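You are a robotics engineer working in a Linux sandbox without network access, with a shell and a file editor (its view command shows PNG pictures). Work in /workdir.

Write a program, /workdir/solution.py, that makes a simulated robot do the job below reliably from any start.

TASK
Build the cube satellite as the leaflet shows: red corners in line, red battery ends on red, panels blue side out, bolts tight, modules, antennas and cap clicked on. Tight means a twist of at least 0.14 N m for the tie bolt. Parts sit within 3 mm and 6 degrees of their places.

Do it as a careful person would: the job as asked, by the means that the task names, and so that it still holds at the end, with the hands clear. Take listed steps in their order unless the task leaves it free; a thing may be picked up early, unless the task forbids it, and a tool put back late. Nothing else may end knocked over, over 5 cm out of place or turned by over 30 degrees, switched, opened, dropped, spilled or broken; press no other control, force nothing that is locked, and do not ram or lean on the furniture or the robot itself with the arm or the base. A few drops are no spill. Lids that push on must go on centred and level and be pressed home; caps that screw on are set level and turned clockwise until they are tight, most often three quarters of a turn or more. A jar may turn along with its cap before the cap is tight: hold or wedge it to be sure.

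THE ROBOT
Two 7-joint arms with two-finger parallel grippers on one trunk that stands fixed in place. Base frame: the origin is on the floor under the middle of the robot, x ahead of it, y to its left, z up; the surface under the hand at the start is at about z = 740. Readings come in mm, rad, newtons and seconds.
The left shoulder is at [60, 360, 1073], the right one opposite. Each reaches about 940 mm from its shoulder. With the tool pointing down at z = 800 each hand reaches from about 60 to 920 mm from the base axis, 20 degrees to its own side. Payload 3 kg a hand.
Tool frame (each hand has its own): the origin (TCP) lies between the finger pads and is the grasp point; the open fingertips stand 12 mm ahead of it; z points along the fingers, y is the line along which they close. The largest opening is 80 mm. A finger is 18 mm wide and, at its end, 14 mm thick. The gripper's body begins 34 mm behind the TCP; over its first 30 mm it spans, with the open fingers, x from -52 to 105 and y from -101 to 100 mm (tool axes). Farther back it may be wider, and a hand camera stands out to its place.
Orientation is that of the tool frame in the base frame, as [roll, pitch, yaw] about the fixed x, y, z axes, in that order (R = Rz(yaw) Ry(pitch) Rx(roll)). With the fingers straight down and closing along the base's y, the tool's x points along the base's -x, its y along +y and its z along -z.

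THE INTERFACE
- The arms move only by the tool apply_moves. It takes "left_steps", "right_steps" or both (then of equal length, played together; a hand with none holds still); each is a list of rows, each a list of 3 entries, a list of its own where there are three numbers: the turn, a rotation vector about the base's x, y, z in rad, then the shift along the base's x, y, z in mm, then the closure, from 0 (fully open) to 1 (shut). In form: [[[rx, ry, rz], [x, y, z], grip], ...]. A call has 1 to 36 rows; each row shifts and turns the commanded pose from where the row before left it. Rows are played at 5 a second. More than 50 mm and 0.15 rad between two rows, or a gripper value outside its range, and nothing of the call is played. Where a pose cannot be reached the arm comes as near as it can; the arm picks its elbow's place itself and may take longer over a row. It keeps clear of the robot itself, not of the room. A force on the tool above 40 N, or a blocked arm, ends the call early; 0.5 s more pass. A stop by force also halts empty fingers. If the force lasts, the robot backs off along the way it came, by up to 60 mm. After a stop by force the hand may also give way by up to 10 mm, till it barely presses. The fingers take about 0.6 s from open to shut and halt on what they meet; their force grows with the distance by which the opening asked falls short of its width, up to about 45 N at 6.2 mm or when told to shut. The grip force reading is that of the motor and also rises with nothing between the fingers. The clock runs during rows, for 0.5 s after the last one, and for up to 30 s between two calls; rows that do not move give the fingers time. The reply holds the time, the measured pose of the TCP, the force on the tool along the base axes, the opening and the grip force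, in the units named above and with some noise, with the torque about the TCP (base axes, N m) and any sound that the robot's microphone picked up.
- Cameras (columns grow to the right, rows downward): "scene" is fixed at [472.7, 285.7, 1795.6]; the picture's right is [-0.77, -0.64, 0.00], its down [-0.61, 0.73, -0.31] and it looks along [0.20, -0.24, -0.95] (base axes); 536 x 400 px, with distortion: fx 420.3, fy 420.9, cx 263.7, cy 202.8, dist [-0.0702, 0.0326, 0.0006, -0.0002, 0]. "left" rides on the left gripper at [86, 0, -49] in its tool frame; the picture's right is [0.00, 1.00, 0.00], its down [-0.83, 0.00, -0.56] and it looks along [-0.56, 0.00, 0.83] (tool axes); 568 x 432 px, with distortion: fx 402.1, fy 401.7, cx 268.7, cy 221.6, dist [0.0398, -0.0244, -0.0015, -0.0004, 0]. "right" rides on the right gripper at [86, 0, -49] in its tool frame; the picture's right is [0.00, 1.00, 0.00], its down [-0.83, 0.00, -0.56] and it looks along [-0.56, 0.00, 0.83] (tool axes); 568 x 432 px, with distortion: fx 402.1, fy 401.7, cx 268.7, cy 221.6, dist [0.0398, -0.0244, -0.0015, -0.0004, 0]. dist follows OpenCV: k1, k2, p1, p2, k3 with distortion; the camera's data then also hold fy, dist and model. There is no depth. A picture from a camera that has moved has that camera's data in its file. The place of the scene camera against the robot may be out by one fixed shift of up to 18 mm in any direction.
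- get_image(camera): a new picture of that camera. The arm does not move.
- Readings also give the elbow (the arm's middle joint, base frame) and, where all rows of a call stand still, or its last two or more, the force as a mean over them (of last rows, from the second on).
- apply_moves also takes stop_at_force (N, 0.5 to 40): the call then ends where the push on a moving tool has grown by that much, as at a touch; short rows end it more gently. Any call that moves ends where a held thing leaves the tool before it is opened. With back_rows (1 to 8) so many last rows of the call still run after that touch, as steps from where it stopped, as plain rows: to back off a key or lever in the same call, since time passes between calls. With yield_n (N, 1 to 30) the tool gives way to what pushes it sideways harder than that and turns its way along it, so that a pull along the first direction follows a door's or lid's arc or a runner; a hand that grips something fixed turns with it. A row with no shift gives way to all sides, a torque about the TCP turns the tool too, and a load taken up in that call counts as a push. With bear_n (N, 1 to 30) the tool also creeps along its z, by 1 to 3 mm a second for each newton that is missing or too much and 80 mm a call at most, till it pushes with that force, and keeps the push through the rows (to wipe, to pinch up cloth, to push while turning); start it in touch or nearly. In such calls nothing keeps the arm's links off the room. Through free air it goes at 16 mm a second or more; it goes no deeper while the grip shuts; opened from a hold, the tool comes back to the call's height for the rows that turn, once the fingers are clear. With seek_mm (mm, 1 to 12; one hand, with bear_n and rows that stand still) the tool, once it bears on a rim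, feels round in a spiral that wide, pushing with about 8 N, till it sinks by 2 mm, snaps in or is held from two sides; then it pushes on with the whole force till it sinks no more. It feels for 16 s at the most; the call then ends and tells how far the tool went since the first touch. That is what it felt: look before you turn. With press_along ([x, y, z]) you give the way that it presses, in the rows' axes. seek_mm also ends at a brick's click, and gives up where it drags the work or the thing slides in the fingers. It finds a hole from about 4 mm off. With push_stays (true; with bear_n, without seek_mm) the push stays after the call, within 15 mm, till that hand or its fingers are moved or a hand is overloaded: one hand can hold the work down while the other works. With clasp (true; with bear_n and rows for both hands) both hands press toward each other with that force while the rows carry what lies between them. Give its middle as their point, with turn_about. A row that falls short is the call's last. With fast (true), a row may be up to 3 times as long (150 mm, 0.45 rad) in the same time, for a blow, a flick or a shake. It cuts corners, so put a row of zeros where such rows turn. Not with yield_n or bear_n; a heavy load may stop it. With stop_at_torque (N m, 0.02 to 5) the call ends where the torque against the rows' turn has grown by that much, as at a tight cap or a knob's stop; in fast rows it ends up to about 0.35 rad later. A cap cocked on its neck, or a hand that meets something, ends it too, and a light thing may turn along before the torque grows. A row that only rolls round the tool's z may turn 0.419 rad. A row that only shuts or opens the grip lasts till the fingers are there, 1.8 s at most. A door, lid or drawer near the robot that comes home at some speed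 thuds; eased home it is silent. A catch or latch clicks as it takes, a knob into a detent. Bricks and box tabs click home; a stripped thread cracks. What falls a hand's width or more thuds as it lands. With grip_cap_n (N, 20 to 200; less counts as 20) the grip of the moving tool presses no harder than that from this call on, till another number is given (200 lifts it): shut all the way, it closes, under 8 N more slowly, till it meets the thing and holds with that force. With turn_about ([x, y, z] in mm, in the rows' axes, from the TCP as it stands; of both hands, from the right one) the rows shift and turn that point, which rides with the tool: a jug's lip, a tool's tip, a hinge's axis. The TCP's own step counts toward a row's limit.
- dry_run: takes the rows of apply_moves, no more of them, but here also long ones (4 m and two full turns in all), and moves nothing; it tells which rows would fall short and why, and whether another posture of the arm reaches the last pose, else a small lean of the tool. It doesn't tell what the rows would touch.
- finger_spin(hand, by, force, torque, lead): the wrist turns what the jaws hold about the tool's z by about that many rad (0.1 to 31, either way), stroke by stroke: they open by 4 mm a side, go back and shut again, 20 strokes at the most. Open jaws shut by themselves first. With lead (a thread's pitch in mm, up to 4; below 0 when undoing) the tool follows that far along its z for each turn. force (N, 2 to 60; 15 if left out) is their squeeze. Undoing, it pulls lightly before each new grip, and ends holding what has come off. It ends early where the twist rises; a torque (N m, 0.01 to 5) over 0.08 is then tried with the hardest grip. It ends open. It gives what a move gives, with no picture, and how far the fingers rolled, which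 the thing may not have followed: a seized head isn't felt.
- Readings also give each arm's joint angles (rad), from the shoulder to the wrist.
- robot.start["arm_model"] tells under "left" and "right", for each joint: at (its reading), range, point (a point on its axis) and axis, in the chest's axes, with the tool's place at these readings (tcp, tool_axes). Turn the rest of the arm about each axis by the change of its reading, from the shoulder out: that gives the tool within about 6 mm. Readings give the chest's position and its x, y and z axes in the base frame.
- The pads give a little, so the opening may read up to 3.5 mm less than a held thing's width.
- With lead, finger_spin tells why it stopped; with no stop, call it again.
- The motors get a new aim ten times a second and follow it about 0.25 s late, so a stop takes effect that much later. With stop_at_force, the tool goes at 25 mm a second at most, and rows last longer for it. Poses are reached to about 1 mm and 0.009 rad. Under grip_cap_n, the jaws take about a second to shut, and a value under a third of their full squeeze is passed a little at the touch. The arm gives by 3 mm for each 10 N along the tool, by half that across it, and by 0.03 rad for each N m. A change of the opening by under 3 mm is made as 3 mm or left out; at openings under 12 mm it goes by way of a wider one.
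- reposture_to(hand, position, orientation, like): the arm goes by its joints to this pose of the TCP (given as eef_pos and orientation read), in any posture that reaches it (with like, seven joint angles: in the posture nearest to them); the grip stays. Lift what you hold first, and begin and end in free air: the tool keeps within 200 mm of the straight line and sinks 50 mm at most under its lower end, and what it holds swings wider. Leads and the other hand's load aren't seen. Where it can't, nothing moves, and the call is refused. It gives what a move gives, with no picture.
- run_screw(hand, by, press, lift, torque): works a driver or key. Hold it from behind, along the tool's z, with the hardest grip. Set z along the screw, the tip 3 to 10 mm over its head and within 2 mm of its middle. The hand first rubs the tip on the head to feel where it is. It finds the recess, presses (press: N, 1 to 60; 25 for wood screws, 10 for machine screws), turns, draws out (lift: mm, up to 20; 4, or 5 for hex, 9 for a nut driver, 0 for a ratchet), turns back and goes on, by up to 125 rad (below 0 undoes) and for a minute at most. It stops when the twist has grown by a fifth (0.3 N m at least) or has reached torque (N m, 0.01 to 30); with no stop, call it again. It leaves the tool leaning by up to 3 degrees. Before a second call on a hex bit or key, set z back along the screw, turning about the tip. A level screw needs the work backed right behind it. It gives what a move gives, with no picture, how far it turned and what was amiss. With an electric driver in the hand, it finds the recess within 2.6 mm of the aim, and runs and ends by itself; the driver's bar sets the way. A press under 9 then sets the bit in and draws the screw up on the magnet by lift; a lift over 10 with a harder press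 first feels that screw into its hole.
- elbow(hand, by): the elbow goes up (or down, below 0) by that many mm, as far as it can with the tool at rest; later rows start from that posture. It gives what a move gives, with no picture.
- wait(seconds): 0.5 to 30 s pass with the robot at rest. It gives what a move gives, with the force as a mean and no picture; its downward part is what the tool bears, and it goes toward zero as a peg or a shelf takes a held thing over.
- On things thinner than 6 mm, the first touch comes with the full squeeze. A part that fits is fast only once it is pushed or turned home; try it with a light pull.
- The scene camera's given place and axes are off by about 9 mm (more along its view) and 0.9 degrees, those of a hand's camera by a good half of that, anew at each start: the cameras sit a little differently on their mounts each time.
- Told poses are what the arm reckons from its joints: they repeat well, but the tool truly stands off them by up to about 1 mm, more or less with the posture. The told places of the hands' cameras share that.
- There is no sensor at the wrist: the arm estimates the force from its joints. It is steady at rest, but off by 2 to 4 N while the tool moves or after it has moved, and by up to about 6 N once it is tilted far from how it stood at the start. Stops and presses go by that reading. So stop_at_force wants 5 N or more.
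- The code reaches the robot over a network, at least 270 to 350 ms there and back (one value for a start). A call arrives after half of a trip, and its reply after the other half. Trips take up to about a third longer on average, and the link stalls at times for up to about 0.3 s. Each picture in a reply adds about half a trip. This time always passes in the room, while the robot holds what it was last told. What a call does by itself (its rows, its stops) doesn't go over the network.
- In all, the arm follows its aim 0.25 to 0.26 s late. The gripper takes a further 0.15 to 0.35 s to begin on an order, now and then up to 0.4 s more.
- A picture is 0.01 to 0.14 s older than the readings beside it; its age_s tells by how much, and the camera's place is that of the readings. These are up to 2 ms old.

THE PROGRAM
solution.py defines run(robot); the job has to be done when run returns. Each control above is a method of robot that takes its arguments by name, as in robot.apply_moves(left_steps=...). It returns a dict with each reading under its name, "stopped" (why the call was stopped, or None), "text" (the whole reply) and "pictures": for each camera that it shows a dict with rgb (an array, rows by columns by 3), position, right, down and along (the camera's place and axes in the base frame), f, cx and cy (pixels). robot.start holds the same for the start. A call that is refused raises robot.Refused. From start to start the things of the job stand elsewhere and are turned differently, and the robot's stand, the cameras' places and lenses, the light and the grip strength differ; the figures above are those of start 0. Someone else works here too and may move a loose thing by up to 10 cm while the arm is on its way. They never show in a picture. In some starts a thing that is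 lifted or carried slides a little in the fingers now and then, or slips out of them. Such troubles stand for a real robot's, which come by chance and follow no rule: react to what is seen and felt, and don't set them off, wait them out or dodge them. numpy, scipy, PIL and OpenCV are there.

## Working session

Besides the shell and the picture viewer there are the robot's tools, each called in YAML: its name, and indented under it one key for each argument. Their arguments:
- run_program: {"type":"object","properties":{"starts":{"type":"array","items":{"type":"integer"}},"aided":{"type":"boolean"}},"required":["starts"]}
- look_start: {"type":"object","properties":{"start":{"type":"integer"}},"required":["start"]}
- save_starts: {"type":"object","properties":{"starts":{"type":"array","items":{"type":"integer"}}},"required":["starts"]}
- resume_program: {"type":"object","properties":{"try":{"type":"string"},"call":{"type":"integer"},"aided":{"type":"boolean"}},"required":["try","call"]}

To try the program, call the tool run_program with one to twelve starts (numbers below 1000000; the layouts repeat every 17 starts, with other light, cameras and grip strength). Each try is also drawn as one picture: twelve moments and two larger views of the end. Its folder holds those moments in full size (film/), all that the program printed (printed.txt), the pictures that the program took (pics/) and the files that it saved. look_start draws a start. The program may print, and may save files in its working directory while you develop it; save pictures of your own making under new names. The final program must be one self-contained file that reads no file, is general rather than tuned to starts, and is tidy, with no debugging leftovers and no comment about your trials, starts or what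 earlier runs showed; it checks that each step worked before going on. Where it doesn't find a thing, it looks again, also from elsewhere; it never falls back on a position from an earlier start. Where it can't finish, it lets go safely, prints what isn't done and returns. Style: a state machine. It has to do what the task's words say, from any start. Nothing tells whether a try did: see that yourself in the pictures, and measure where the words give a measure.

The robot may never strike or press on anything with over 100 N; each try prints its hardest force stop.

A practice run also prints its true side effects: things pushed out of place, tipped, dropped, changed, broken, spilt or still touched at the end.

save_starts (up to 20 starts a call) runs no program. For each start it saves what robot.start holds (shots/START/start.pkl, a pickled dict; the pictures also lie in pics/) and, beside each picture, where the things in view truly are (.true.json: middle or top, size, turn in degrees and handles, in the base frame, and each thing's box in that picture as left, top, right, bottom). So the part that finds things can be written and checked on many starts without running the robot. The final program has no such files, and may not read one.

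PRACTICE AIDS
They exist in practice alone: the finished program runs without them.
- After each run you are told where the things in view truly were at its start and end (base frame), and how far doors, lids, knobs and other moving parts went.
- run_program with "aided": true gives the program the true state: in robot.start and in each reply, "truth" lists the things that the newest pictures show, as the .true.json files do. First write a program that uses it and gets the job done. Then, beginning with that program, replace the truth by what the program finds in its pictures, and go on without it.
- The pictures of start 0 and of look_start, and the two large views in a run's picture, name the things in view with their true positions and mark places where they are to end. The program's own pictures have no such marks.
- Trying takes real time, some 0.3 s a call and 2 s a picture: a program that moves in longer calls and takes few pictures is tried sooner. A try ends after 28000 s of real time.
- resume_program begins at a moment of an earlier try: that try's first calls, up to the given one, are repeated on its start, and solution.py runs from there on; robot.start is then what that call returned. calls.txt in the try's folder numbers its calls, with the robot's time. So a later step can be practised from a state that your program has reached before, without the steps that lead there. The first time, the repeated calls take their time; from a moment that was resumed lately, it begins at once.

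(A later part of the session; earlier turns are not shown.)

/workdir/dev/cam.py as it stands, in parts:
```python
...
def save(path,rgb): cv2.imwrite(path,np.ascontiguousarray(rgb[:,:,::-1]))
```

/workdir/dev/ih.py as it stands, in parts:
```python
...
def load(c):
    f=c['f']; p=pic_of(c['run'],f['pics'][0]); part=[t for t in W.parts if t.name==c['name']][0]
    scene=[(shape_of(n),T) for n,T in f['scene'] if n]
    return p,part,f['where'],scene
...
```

```bash
cd /workdir; cat src/h_job.py
```

```text
# ------------------------------------------------------- the state machine

MOST_TRIES = 16
TOUCH, NUDGE, PRESS = 6, 8, 27
TIGHT, TIGHT_ENOUGH = 0.2, 0.16
BOLT_LEAN = at(pitch=2, roll=-15)
# Distance, side and lean of the views for calibration, and the point of the jig that each aims at.
JIG_VIEWS = [(240, 80, 10, (0, 0, 0)), (290, 40, -12, (0, -60, 0)), (180, 15, 4, (-10, 0, 0)),
             (250, 0, 20, (0, 50, 0)), (290, -40, -12, (-40, 0, 0)), (240, -80, 10, (0, 0, 0)),
             (190, -30, -12, (-20, -20, 0)), (220, 55, -12, (0, 0, 0))]
# A spiral of shifts along and across the camera's view that are tried while a part does not go in.
FEELERS = [(0.33 * k ** 0.65 * np.cos(2.4 * k), 0.17 * k ** 0.65 * np.sin(2.4 * k)) for k in [0, *range(32)]]


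class Job:
    """Each state is a method that returns the next state."""

    def __init__(self, robot):
        self.world = World()
        self.hands = Hands(robot, self.world)
        self.todo = list(self.world.places)
        self.part = self.move = self.origin = self.held = self.gripped = self.mishap = None
        self.tries = self.tries_at_pick = self.presses = self.drags = self.feeler = 0
        self.barred, self.error = Counter(), np.zeros(3)

    @property
    def arm(self):
        return self.hands.arm

    @property
    def grip_key(self):
        return self.move.arm.side, self.move.grip.hand.tobytes()

    @property
    def height(self):
        """How high the held part is above its seat."""
        return self.arm.pose[2, 3] - self.hand_at(0)[2, 3]

    @property
    def loose_bolts(self):
        return [part for part in self.world.parts if part.name == 'bolt' and part.place and not part.fast]

    @property
    def open_places(self):
        """The places that are left in the leaflet's first open step."""
        return [place for place in self.todo if place.kind is self.todo[0].kind]

    def planner(self, part, **options):
        return Planner(self.world, self.hands.arms, part, self.barred, **options)

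    def run(self):
        state = self.find_jig
        while state:
            state = self.step(state)

    def step(self, state):
        try:
            return state()
        except Mishap as mishap:
            self.mishap = mishap
            self.tries += 1
            return self.recover if self.tries < MOST_TRIES else self.give_up

    # Finding the things

    def jig_in(self, picture):
        """The jig's pose where much of it shows, near where it was seen before; else None."""
        jig = self.world.jig
        for fit in search([picture], jig.shape, [at(z=22)], [], UNCALIBRATED, TABLE + np.array([-9, 0, 9])):
            if is_sure(fit, jig.shape) and fit.count > 180 and (jig.pose is None or apart(fit.pose, jig.pose)[0] < 40):
                return fit.pose
        return None

    def find_jig(self):
        for picture in itertools.chain(map(Arm.look, self.hands.arms), self.hands.sweep()):
            where = self.jig_in(picture)
            if where is not None:
                self.world.jig.seen_at(at(*where[:2, 3], TABLE + 22, yaw_of(where)))
                return self.calibrate
        raise Mishap('the jig is not in sight')

    def jig_views(self, arm):
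        """Pictures of the jig from many sides, each with the jig's pose before the camera."""
        jig, views = self.world.jig, []
        for distance, side, lean, offset in JIG_VIEWS:
            picture = self.hands.view(arm, placed(jig.pose, offset), distance, side + 5 * self.tries, lean)
            where = self.jig_in(picture) if picture else None
            if where is not None:
                views.append((picture, inv(picture.camera) @ refine([picture], jig.shape, where, [], LOOSE).pose))
            if len(views) == 6:
                break
        return views

    def calibrate(self):
        """Finds how each camera sits on its hand, from views of the jig and of the finger pads."""
        jig, pads = self.world.jig, self.world.pads
        for arm in self.hands.arms:
            views = self.jig_views(arm)
            if len(views) < 3:
                jig.pose = None
                raise Mishap('the jig shows in too few views')
            sightings = [(jig.shape, seen, picture.hand) for picture, seen in views]
            mount, where = calibrate(sightings, jig.pose)
            # Only the fingers stand still from picture to picture.
            still = dict(views[0][0].raw, rgb=np.median([picture.raw['rgb'] for picture, _ in views], axis=0))
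            fits = [track([Picture(still, pose(), mount, arm.gain)], pads, pose(), [], freedom) for freedom in PADS]
            fit = max(fits, key=lambda fit: merit(fit) - 0.03 * norm(fit.pose[:3, 3]))
            if fit.edges > 0.6:
                mount, where = calibrate(sightings + [(pads, inv(mount) @ fit.pose, None)], jig.pose)
            if np.median([apart(picture.hand @ mount @ seen, where)[0] for picture, seen in views]) > 2.5:
                raise Mishap('the views of the jig do not agree')
            if arm is self.hands.arms[0]:
                jig.seen_at(at(*where[:2, 3], TABLE + 22, yaw_of(where)))
            arm.mount = mount
            arm.correct_by(jig.pose[:3, 3] - where[:3, 3])
        self.world.calibrated = True
        return self.survey

    def whole_in(self, picture, shape, rest):
        """The pose of a shape that stands on the table in full view, or None."""
        for fit in search([picture], shape, [rest], self.world.scene()):
            inside = picture.sample(picture.valid, picture.project(placed(fit.pose, shape.skin))[0]).mean()
            if is_sure(fit, shape) and inside > 0.9 and self.world.is_vacant(shape, fit.pose):
                return fit.pose
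        return None

    def survey(self):
        world = self.world
        missing = [thing for thing in world.holders + world.parts if thing.pose is None and not world.holder_of(thing)]
        for picture in self.hands.sweep():
            for thing in missing:
                if thing in world.holders:
                    self.find_holder(thing, picture)
                else:
                    where = self.whole_in(picture, thing.shape, thing.kind.rests[0])
                    if where is not None:
                        thing.seen_at(where)
            missing = [thing for thing in missing if thing.pose is None]
            if not missing:
                break
        if any(holder.pose is None for holder in world.holders):
            raise Mishap('not in sight: ' + ', '.join(thing.name for thing in missing))
        return self.take_stock

    def find_holder(self, holder, picture):
        """Finds a full holder anew, and which way round each part stands in it."""
        parts = [part for part in self.world.parts if part.kind is holder.holds]
        for thing in [holder] + parts:
            thing.pose = None
        where = self.whole_in(picture, holder.full, holder.rest)
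        if where is None:
            return False
        holder.seen_at(where @ inv(holder.rest))
        for part, slot in zip(parts, holder.slots):
            part.seen_at(slot[0].pose)
        for part, slot in zip(parts, holder.slots):
            fits = [refine([picture], part.shape, place.pose, self.world.scene(part), LEANING) for place in slot]
            if merit(fits[1]) > merit(fits[0]) + 0.25:
                part.seen_at(slot[1].pose)
        return True

    def take_stock(self):
        """Looks straight at each holder, since at a picture's edge one slot may pass for the next."""
        for holder in self.world.holders:
            pictures = self.hands.views_of(placed(holder.pose @ holder.rest, holder.full.centre), 290)
            if not any(self.find_holder(holder, picture) for picture in pictures):
                raise Mishap(f'the {holder.name} is not where it seemed')
        self.world.mark_area()
        self.tries = 0
        return self.choose

    def likely_spots(self, part):
        """Yields where a lost part was last, then wherever something like it shows."""
        if part.last_seen is not None:
            yield part.last_seen
        for picture in self.hands.sweep():
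            fits = search([picture], part.shape, part.kind.rests, self.world.scene(), LOOSE)
            for fit in fits[:2]:
                if merit(fit) > 0.85 * part.shape.sure and self.world.is_vacant(part.shape, fit.pose):
                    yield placed(fit.pose, part.shape.centre)

    def found_near(self, spot):
        """The pose of the lost part, or None. It may also have dropped into one of its places."""
        part, pictures = self.part, list(self.hands.views_of(spot, 240))
        for place in self.open_places:
            if place.kind is part.kind and norm((placed(place.pose, part.shape.centre) - spot)[:2]) < 25:
                fit = self.world.fit_at(pictures, part, place, place.pose)
                if is_sure(fit, part.shape) and fit.edges > 0.7:
                    return fit.pose
        return self.world.find_in(pictures, part.kind)

    def locate(self):
        self.part.pose = None
        for spot in self.likely_spots(self.part):
            where = self.found_near(spot)
            if where is not None:
                self.part.seen_at(where)
                return self.choose
        self.tries += 3
        raise Mishap(f'the {self.part.name} is not in sight')

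    # Taking a part to its place

    def choose(self):
        """Decides what to do next for the first open step of the leaflet."""
        if not self.todo:
            return self.finish
        if self.tries >= MOST_TRIES:
            return self.give_up
        if self.loose_bolts and self.todo[0].kind.name != 'bolt':
            return self.tighten
        kind = self.todo[0].kind
        parts = [part for part in self.world.parts if part.kind is kind and not part.place]
        for self.part in self.world.parts:
            if self.part.pose is None and (self.part.kind is kind or self.part.last_seen is not None):
                return self.locate
        for self.part in parts:
            for place in self.open_places:
                height = place.height_of(self.part)
                if height is not None:
                    self.move = NO_MOVE._replace(place=place)
                    if kind.name == 'panel':
                        return self.seat
                    if self.is_home(height):
                        return self.accept
                    if self.presses < 3:
                        return self.press
        holder = self.world.holder_of(parts[0])
        strays = [part for part in parts if holder and holder.seat_of(part) is None]
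        places = self.open_places if strays else self.todo[:1]
        plans = [(self.planner(part).plan(part.pose, places), part) for part in strays or parts]
        self.move, self.part = min(plans, key=lambda plan: plan[0].cost)
        return self.approach if self.move.arm else self.make_room

    def ways_out(self):
        """Yields parts with moves that help where no grip serves: the part itself, or one that is in the way."""
        part, places, planner = self.part, self.open_places, self.planner(self.part)
        others = [other for other in self.world.parts if other.pose is not None and not other.place]
        others.remove(part)
        yield from ((part, move) for move in planner.moves_aside() if planner.plan(move.place.pose, places).arm)
        for other in others:
            if (norm(other.last_seen - part.last_seen) < 90 + other.shape.radius and not self.world.holder_of(other)
                    and self.planner(part, ignored=other).plan(part.pose, places).arm):
                yield from ((other, move) for move in self.planner(other).moves_aside())
        moves = self.planner(part, rough=True).moves_aside()
        yield from ((part, move) for move in moves if planner.plan(move.place.pose, places).arm)
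        if part.name == 'panel' and abs(part.pose[2, 0]) > 0.7:
            yield part, planner.turning_over(part.pose)
            yield from ((part, move) for move in planner.moves_aside() if planner.turning_over(move.place.pose).arm)
        for some, other in itertools.product((places[:1], places[1:]), others):
            if some and other.kind is part.kind:
                yield other, self.planner(other).plan(other.pose, some)

    def make_room(self):
        for part, move in self.ways_out():
            if move.arm:
                self.part, self.move = part, move
                return self.approach
        return self.drag

    def drag(self):
        """Draws a part that no grip gets at into the open, with the shut fingers resting on it."""
        options = list(itertools.islice(self.planner(self.part).drags(), 1 + 3 * self.drags))
        self.tries += 1
        if not options:
            self.part.pose = None
            self.tries += 2
            raise Mishap(f'no grip takes the {self.part.name} to its place')
        arm, hand, shift = options[-1]  # Each time farther, or another way.
        self.drags += 1
        self.hands.travel(arm, shifted(hand, UP * 20), 0)
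        self.part.pose, self.part.last_seen = None, self.part.last_seen + shift
        if arm.move(shifted(hand, -UP * 10), step=2.5, force=TOUCH):
            arm.wipe(shift, NUDGE)
        arm.rise(HOVER, step=10)
        return self.locate

    def is_home(self, height):
        place = self.move.place
        if place.kind.clicks:
            return height < 2.5 and self.part.fast or height < 1.2 and self.presses >= 2
        return height < place.leeway

    def approach(self):
        """Looks at the part from just above it."""
        part, move = self.part, self.move
        put = move.place.above(move.place.release) @ move.spin @ inv(part.pose) @ move.hand
        self.hands.take_turn(move.arm)
        if self.grip_key not in self.barred and not move.arm.reaches(move.hand, put):
            self.barred[self.grip_key] += 1
            return self.choose
        self.hands.travel(move.arm, shifted(move.hand, UP * HOVER), move.grip.opening)
        where = part.kind.unspun(self.close_look(move.arm.look()), part.pose)
        hand = where @ inv(part.pose) @ move.hand
        miss, angle = apart(hand, move.hand)
        part.seen_at(where)
        if miss > 8 or angle > 8 or move.arm.slack(hand) < 2:
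            self.tries += 0.5
            return self.choose
        self.move = move._replace(hand=hand)
        return self.pick

    def close_look(self, picture):
        """The part's pose by a picture from nearby. One in a holder is measured against its seat."""
        part, holder, scene = self.part, self.world.holder_of(self.part), self.world.scene(self.part)
        seat = holder.seat_of(part) if holder else None
        if seat is not None:
            error = self.world.anchor(picture, holder)
            fit = track([picture], part.shape, seat, scene, holder.play, pose(seat[:3, 3], holder.pose[:3, :3]))
            return shifted(fit.pose if confirms(fit, part.shape, seat, 7) else seat, error)
< truncated lines 311-319 >
...t square to the line on which the jaws close.
        arm.move(shifted(hand, back * (HOVER - 8)), step=10)
        touched = arm.move(shifted(hand, back * 3 * grip.thin), step=5, force=TOUCH + 1)
        if grip.thin and not touched:
            arm.move(shifted(hand, back * -5), step=1, force=TOUCH)
        if arm.pose[2, 3] > hand[2, 3] + 3:
            if self.tries:
                self.barred[self.grip_key] += 1
                part.pose = None
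            raise Mishap(f'the fingers met something above the {part.name}')
        if touched and not grip.thin:
            arm.rise(1.5)
        arm.jaws(0)
        if grip.rough and arm.gap > 2:
            grip = grip._replace(width=arm.gap + 1)
        if arm.stopped or abs(arm.gap + 1 - grip.width) > 3.5:
            arm.jaws(grip.opening)
            part.pose = None
            raise Mishap(f'the fingers missed the {part.name}')
        # The jaws centre the part between them.
        self.held = self.gripped = shifted(inv(hand) @ part.pose, placed(inv(arm.pose), hand[:3, 3]) * (1, 0, 1))
        self.move, self.origin = self.move._replace(grip=grip), Place(part.kind, None, part.pose, 0)
        part.pose, part.fast = None, False
        self.presses, self.feeler, self.error, self.tries_at_pick = 0, 0, np.zeros(3), self.tries
        arm.rise(self.world.ground().hand_lift(arm.aim, 0, 0, 0).clip(0) + 8, step=8)
        return self.bring if part.shape.radius < 60 and self.move.place in self.todo else self.carry

    def bring(self):
        """Takes a small part out to the open strip before the jig, and low along it, where a fall does no harm."""
        arm, shape, load = self.arm, self.part.shape, (self.part.shape, self.held)
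        # A bolt topples far: it leans along the strip, away from the table's edge.
        before_jig, lean = (108, BOLT_LEAN) if self.part.name == 'bolt' else (140, at())
        strip = self.world.jig.pose[0, 3] - before_jig
        for hand, step in ((arm.aim, 40), (self.hand_at(0), 20)):
            hand = pose(hand[:3, 3], lean[:3, :3] @ hand[:3, :3]) if tilt_of(hand) > 150 else hand
            where = hand @ self.held
            hand = shifted(hand, (strip - placed(where, shape.centre)[0], 0, TABLE + 24 - shape.lowest(where)))
            hand = shifted(hand, UP * max(self.world.ground().headroom(hand, 0, load), 0))
            if np.isfinite(arm.strain(hand)):
                self.hands.travel(arm, hand, 0, load, step)
        return self.carry

    def hand_at(self, height):
        """The hand's pose that has the held part that high above its seat."""
        return shifted(self.move.place.above(height), self.error) @ self.move.spin @ inv(self.held)

    def carry(self):
        self.hands.travel(self.arm, self.hand_at(self.move.place.mouth + 17), 0, (self.part.shape, self.held))
        if self.arm.gap < self.move.grip.width - 6:
            raise Slip(f'the {self.part.name} is no longer between the fingers')
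        return self.lower if self.move.grip.rough else self.align

    def align(self):
        """Measures the part in the fingers before two backgrounds, and its host beside it."""
        arm, shape, place = self.arm, self.part.shape, self.move.place
        earlier = arm.look()
        arm.move(self.hand_at(place.mouth + 9), step=8)
        picture = arm.look()
        earlier.taken_from(picture.hand)
        expected = picture.hand @ self.gripped
        where = self.part.kind.unspun(in_fingers([picture, earlier], shape, expected, []), expected)
        if judge([picture, earlier], shape, where, []).edges < 0.22:
            self.tries += 1
            self.mishap = Mishap(f'the {self.part.name} has shifted in the fingers')
            return self.let_go
        self.held = inv(picture.hand) @ where
        if place.host:
            self.error = self.world.anchor(picture, place.host, (shape, where))
        miss, angle = apart(self.hand_at(place.mouth + 9), arm.pose)
        if miss < 5 and angle < 3:
            return self.lower
        planner = self.planner(self.part)
        move = planner.with_part_held(arm, self.held, self.move.grip.width, [place])
        self.tries += 0.5
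        if move is NO_MOVE or self.tries > self.tries_at_pick + 4:
            return self.set_aside
        self.move = self.move._replace(spin=move.spin)
        return self.carry

    def lower(self):
        """Brings the part down into its place, and tells by the height whether it went in."""
        arm, place = self.arm, self.move.place
        across = unit(np.cross(UP, arm.pose[:3, 3] - placed(arm.pose, arm.mount[:3, 3])))
        along, aside = FEELERS[self.feeler]
        along *= 2.2 if self.move.grip.width < 3 else 1  # A plate held by its faces may have swung unseen.
        shift = along * np.cross(across, UP) + aside * across
        above, end = shifted(self.hand_at(place.mouth + 2.5), shift), place.release or -2.5
        arm.clicked = False
        arm.move(shifted(arm.aim, UP * (above[2, 3] - arm.aim[2, 3])), above, step=5)
        touched = arm.move(shifted(self.hand_at(max(place.mouth - 7, end)), shift), step=1.5, force=TOUCH)
        if not touched and end < place.mouth - 7:
            arm.move(shifted(self.hand_at(end), shift), step=2 if end < 0 else 4, force=TOUCH + 1)
        entered = not place.mouth or self.height < place.inside
        pushed = entered and place in self.todo and place.kind.clicks
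        if pushed:
            arm.move(shifted(self.hand_at(-10), shift), step=1.5, force=PRESS)
            entered = arm.clicked or -5 < self.height < place.inside - 1
        if entered:
            return self.release
        self.feeler += 1
        if self.feeler % 7 != 2 and self.feeler < len(FEELERS) and not pushed:
            return self.lower
        arm.rise(self.hand_at(place.mouth + 17)[2, 3] - arm.aim[2, 3], step=6)
        if self.feeler < len(FEELERS):
            return self.align
        self.tries += 2
        self.mishap = Mishap(f'the {self.part.name} does not go in')
        return self.set_aside

    def release(self):
        arm, grip, place, ground = self.arm, self.move.grip, self.move.place, self.world.ground()
        openings = [gap for gap in (max(grip.width + 7, 14), grip.width + 4.5, grip.width + 3)
                    if ground.lift(fingers(round(gap, 1)), arm.pose, 1) < 0]
        arm.jaws(min(openings[0], grip.opening) if openings else grip.width + 2)
        self.part.last_seen = placed(arm.pose @ self.held, self.part.shape.centre)
        self.held = None
        arm.move(shifted(arm.aim, UP * 15), step=5)
        arm.rise(HOVER - 15)
        self.part.fast = arm.clicked
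        self.tries += 0.5
        if not place.host:
            return self.locate
        if place.host in self.world.holders or place.kind.name == 'panel':
            self.part.seen_at(place.pose @ self.move.spin)
            return self.choose
        return self.check

    def check(self):
        """Looks where the part has come to rest; from more sides unless it seems to be on its seat."""
        part, place = self.part, self.move.place
        seat = place.pose @ self.move.spin if part.pose is None else part.kind.unspun(place.pose, part.pose)
        pictures = []
        for picture in itertools.chain([self.arm.look()], self.hands.views_of(placed(seat, part.shape.centre), 190)):
            if place.host:
                self.world.anchor(picture, place.host, (part.shape, seat))
            pictures.append(picture)
            fit = self.world.fit_at(pictures, part, place, seat)
            shift, angle = part.kind.apart(fit.pose, seat)
            if confirms(fit, part.shape, seat) and norm(shift[:2]) < 2 and angle < 4 and shift[2] < place.leeway:
                break
        if not confirms(fit, part.shape, seat):
            return self.locate
        part.seen_at(fit.pose)
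        return self.choose

    def press(self):
        """Pushes a part that has entered its place home with the shut fingers."""
        part, place = self.part, self.move.place
        highest = part.shape.skin[:, 2].max() if abs(part.pose[2, 2]) > 0.7 else part.shape.skin[:, 0].max()
        top = pose(part.pose[:3, 3] + highest * (part.pose[:3, 2] if abs(part.pose[2, 2]) > 0.7 else UP))
        arm, hand = self.planner(part).working_pose(top @ PUSHES, 0)
        self.hands.travel(arm, shifted(hand, UP * 20), 0)
        arm.move(shifted(hand, UP * 5), step=6)
        arm.clicked = False
        force = PRESS + 5 * self.presses if part.kind.clicks else NUDGE
        self.presses += 1
        arm.move(shifted(hand, -UP * (place.height_of(part) + 0.65 * force)), step=2, force=force)
        arm.move(shifted(hand, UP * HOVER), step=15)
        part.fast |= arm.clicked
        arm.jaws(50)
        return self.check

    def seat(self):
        """Follows a panel down its grooves with the shut fingers, and feels where its top comes to rest."""
        part, place = self.part, self.move.place
        below_top = part.shape.skin[:, 2].max() - 5
        hands = np.concatenate([pose(placed(place.pose, (-5, y, below_top))) @ PUSHES for y in (0, -12, 12)])
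        crosswise = abs(hands[:, :3, 1] @ place.pose[:3, 0]) > 0.6
        arm, hand = self.planner(part).working_pose(hands[crosswise], 0)
        self.hands.travel(arm, shifted(hand, UP * (place.release + 20)), 0)
        touched = arm.move(hand, step=3, force=NUDGE + 3 * self.presses)
        height = arm.pose[2, 3] - hand[2, 3] - 5
        arm.rise(HOVER, step=15)
        arm.jaws(50)
        self.presses += 1
        if abs(height) < 3:
            return self.accept
        if touched and height > 0 and self.presses < 4:
            return self.seat
        part.pose = None
        raise Mishap('a panel is not down in its grooves')

    def accept(self):
        part, place = self.part, self.move.place
        part.seen_at(place.pose)
        part.place, part.fast = place, False
        self.todo.remove(place)
        self.tries = self.presses = self.drags = 0
        self.barred.clear()
        return self.choose

    def tighten(self):
        """Turns a bolt down its thread until its twist rises. The hand leans no more than its reach demands."""
        bolt = self.part = self.loose_bolts[0]
        hands = pose(bolt.pose[:3, 3]) @ TURNING
        arm, hand = self.planner(bolt).working_pose(hands, 30, 180 - tilt_of(hands))
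        self.hands.travel(arm, shifted(hand, UP * HOVER), 30)
        hand = shifted(hand, self.world.anchor(arm.look(), bolt.place.host))
        arm.move(shifted(hand, UP * 18), step=15)
        for _ in range(4):
            head = hand[:3, 3] - UP * min(bolt.screwed_in, THREAD - 1.5)
            if arm.pose[2, 3] > head[2] + 1.5:
                arm.move(pose(head, arm.aim[:3, :3]), step=4, force=TOUCH + 1)
            if arm.pose[2, 3] > head[2] + 3:
                raise Mishap('the fingers met something above the bolt')
            angle, twist = arm.spin(25, TIGHT, PITCH)
            bolt.screwed_in += angle / 2 / np.pi * PITCH
            bolt.fast = twist >= (TIGHT_ENOUGH if self.tries else TIGHT) and bolt.screwed_in > 0.85 * THREAD
            if bolt.fast:
                break
        arm.jaws(32)
        arm.rise(HOVER)
        if not bolt.fast:
            raise Mishap('a bolt does not come tight')
        self.tries = 0
        return self.choose

    # When something goes wrong, and the end

    def set_aside(self):
        """Puts the held part back into its holder or on the table, to take it anew."""
        planner = self.planner(self.part)
        stops = planner.holder_stops() or [stop for rest in self.part.kind.rests for stop in planner.table_stops(rest)]
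        for some in (stops, [] if self.world.holder_of(self.part) else [self.origin]):
            move = planner.with_part_held(self.arm, self.held, self.move.grip.width,
                                          [stop for stop in some if stop is not self.move.place])
            if move.place:
                break
        self.tries += 1
        if move is NO_MOVE or self.tries > MOST_TRIES + 2:
            return self.let_go
        self.move, self.feeler = self.move._replace(place=move.place, spin=move.spin), 0
        self.tries_at_pick = self.tries
        return self.carry

    def recover(self):
        """Gets the hand clear after a mishap and takes the job up again."""
        arm = self.arm
        if not self.world.surveyed:
            arm.rise(20)
            if self.world.jig.pose is None:
                return self.find_jig
            return self.survey if self.world.calibrated else self.calibrate
        if self.move.grip and self.part.pose is not None and self.move.arm is arm:
            self.barred[self.grip_key] += 1
        if self.held is not None and not isinstance(self.mishap, Slip):
            arm.rise(15, step=5)
            return self.carry if self.tries < self.tries_at_pick + 4 else self.set_aside
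        if self.held is not None:
            self.part.last_seen = np.append(placed(arm.pose @ self.held, self.part.shape.centre)[:2], TABLE + 20)
            self.held = None
        elif arm.opening == 0 and self.move.grip:
            arm.jaws(self.move.grip.opening)
        arm.rise(max(self.world.ground().hand_lift(arm.aim, arm.opening, 10, 10), 25), step=10)
        return self.choose

    def let_go(self):
        """Lets go of the held part at a free spot, in touch with the table, or else with what is below."""
        arm, shape = self.arm, self.part.shape
        for spot in self.world.free_spots(self.part):
            hand = shifted(arm.aim, np.append(spot, TABLE + 100) - placed(arm.aim @ self.held, shape.centre))
            if np.isfinite(arm.strain(hand)):
                with contextlib.suppress(Mishap):
                    self.hands.travel(arm, hand, 0, (shape, self.held))
                    break
        with contextlib.suppress(Mishap):
            arm.move(shifted(arm.aim, UP * (TABLE - 3 - shape.lowest(arm.aim @ self.held))), step=5, force=TOUCH)
        self.part.last_seen, self.held = placed(arm.pose @ self.held, shape.centre), None
        arm.jaws(min(self.move.grip.width + 12, OPEN))
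        arm.rise(HOVER, step=10)
        return self.choose

    def give_up(self):
        print(f'Stopped: {self.mishap}')
        with contextlib.suppress(Mishap):
            if self.held is not None and not isinstance(self.mishap, Slip):
                self.let_go()
            else:
                self.arm.rise(HOVER, step=10)
        return self.finish

    def finish(self):
        for arm in self.hands.arms:
            try:
                self.hands.park(arm)
            except Mishap as mishap:
                print(f'The {arm.side} arm did not get back: {mishap}')
        left = [place.kind.name for place in self.todo] + ['tightening a bolt'] * len(self.loose_bolts)
        print('Not done: ' + ', '.join(left) if left else 'The satellite is built.')


def run(robot):
    Job(robot).run()
```

```bash
cd /workdir; python3 - <<'E'
from PIL import Image, ImageDraw
import glob,json
fs=['658_right','668_right','670_right','672_right','674_right','676_right','678_right','680_right','683_left']
W,H=568,432
im=Image.new('RGB',(W*3,H*3))
for i,f in enumerate(fs):
    p=Image.open(f'runs/039_start210/pics/{f}.png').convert('RGB')
    d=ImageDraw.Draw(p); 
    try:
        j=json.load(open(f'runs/039_start210/pics/{f}.json')); pos=[round(x) for x in j['position']]
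    except Exception as e: pos=str(e)[:30]
    d.text((5,5),f+' '+str(pos),fill=(255,255,0))
    im.paste(p,((i%3)*W,(i//3)*H))
im.save('tmp/m210.png')
E
```

```text
(no output)
```

View /workdir/tmp/m210.png

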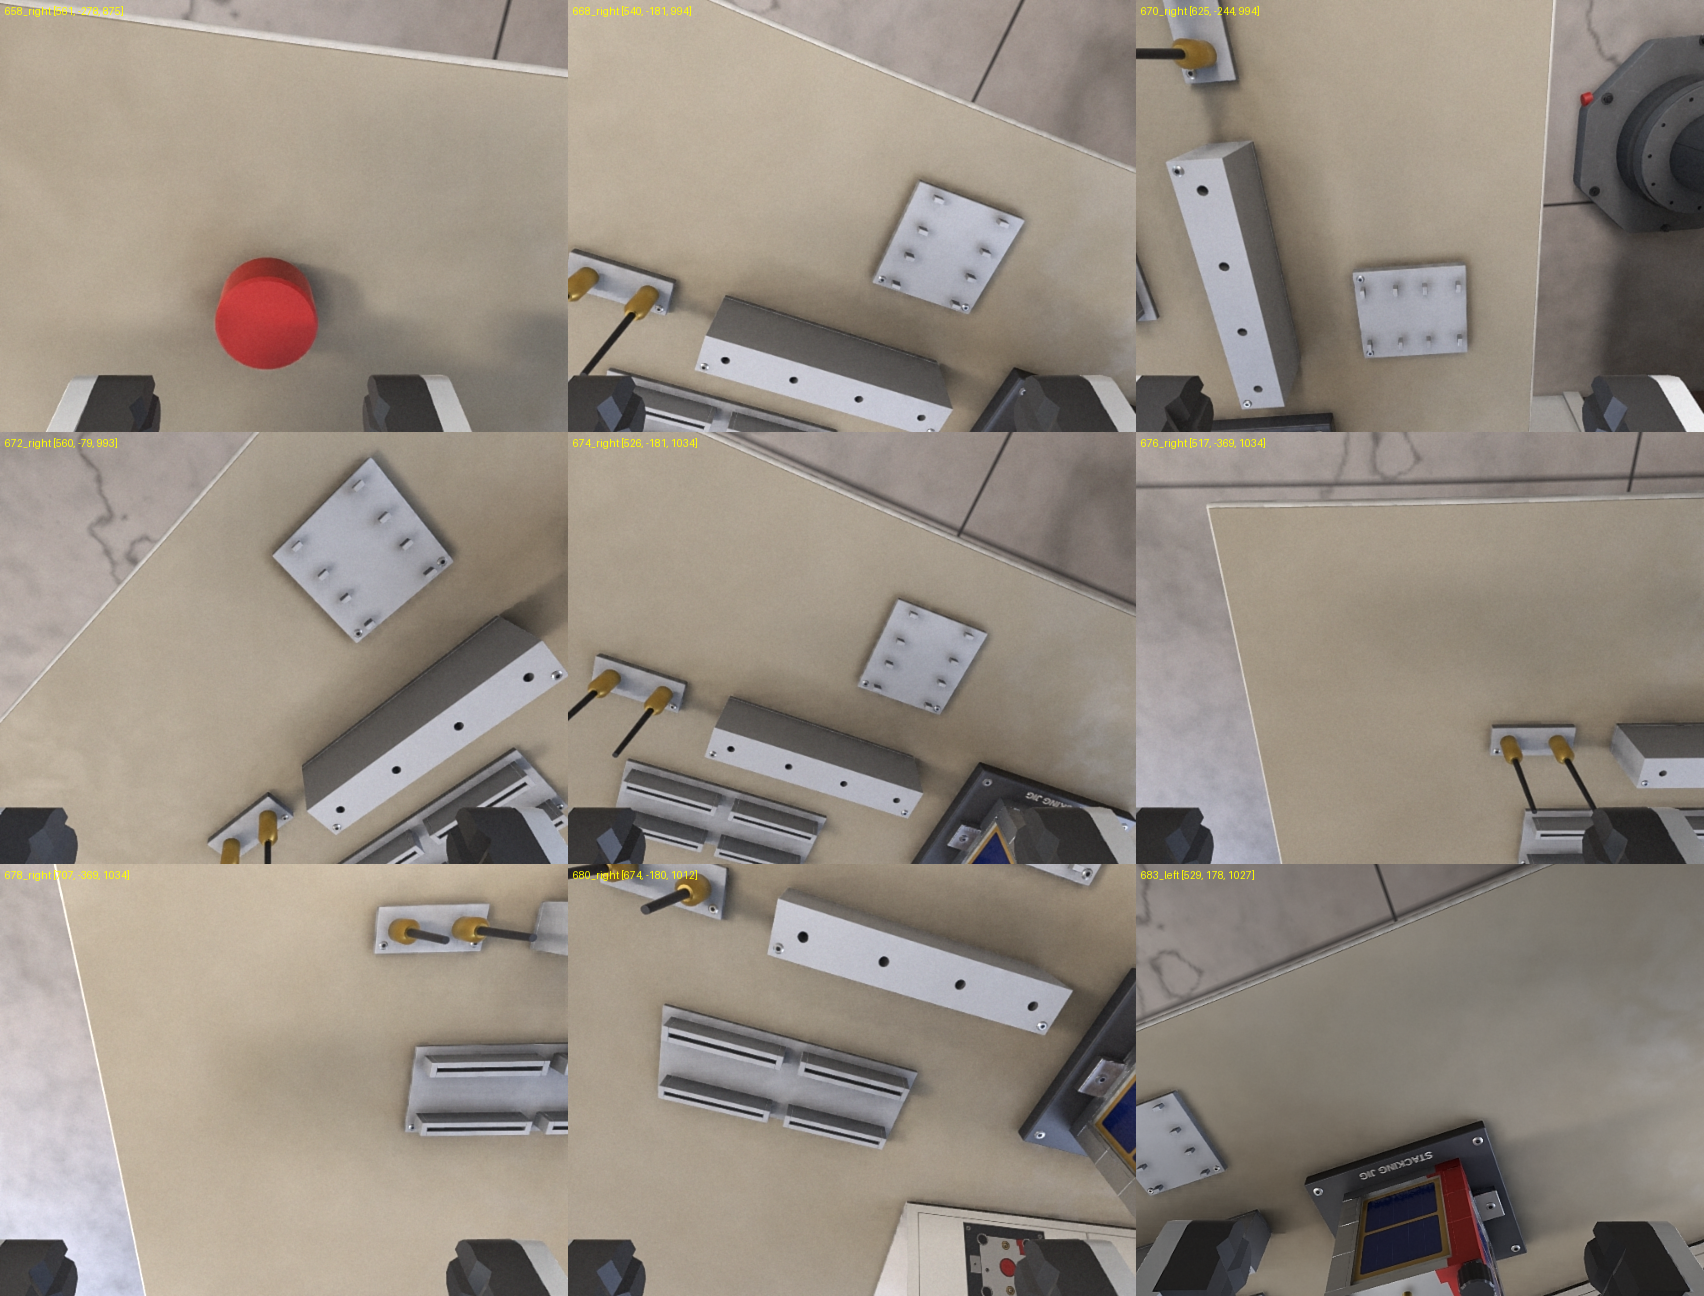

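```bash
cd /workdir; python3 - <<'E'
from PIL import Image, ImageDraw
import glob,json,os
W,H=568,432
im=Image.new('RGB',(W*3,H*3))
for i,s in enumerate(range(201,210)):
    fs=sorted(glob.glob(f'runs/039_start{s}/pics/*.png'))
    f=fs[-1]
    p=Image.open(f).convert('RGB')
    d=ImageDraw.Draw(p); d.text((5,5),f'{s} '+os.path.basename(f),fill=(255,255,0))
    im.paste(p,((i%3)*W,(i//3)*H))
im.save('tmp/ends.png')
E
ls runs/039_start202/film
```

```text
00_0s.png
01_51s.png
02_95s.png
03_175s.png
04_251s.png
05_390s.png
06_542s.png
07_803s.png
08_943s.png
09_1239s.png
10_1499s.png
11_1851s.png
```

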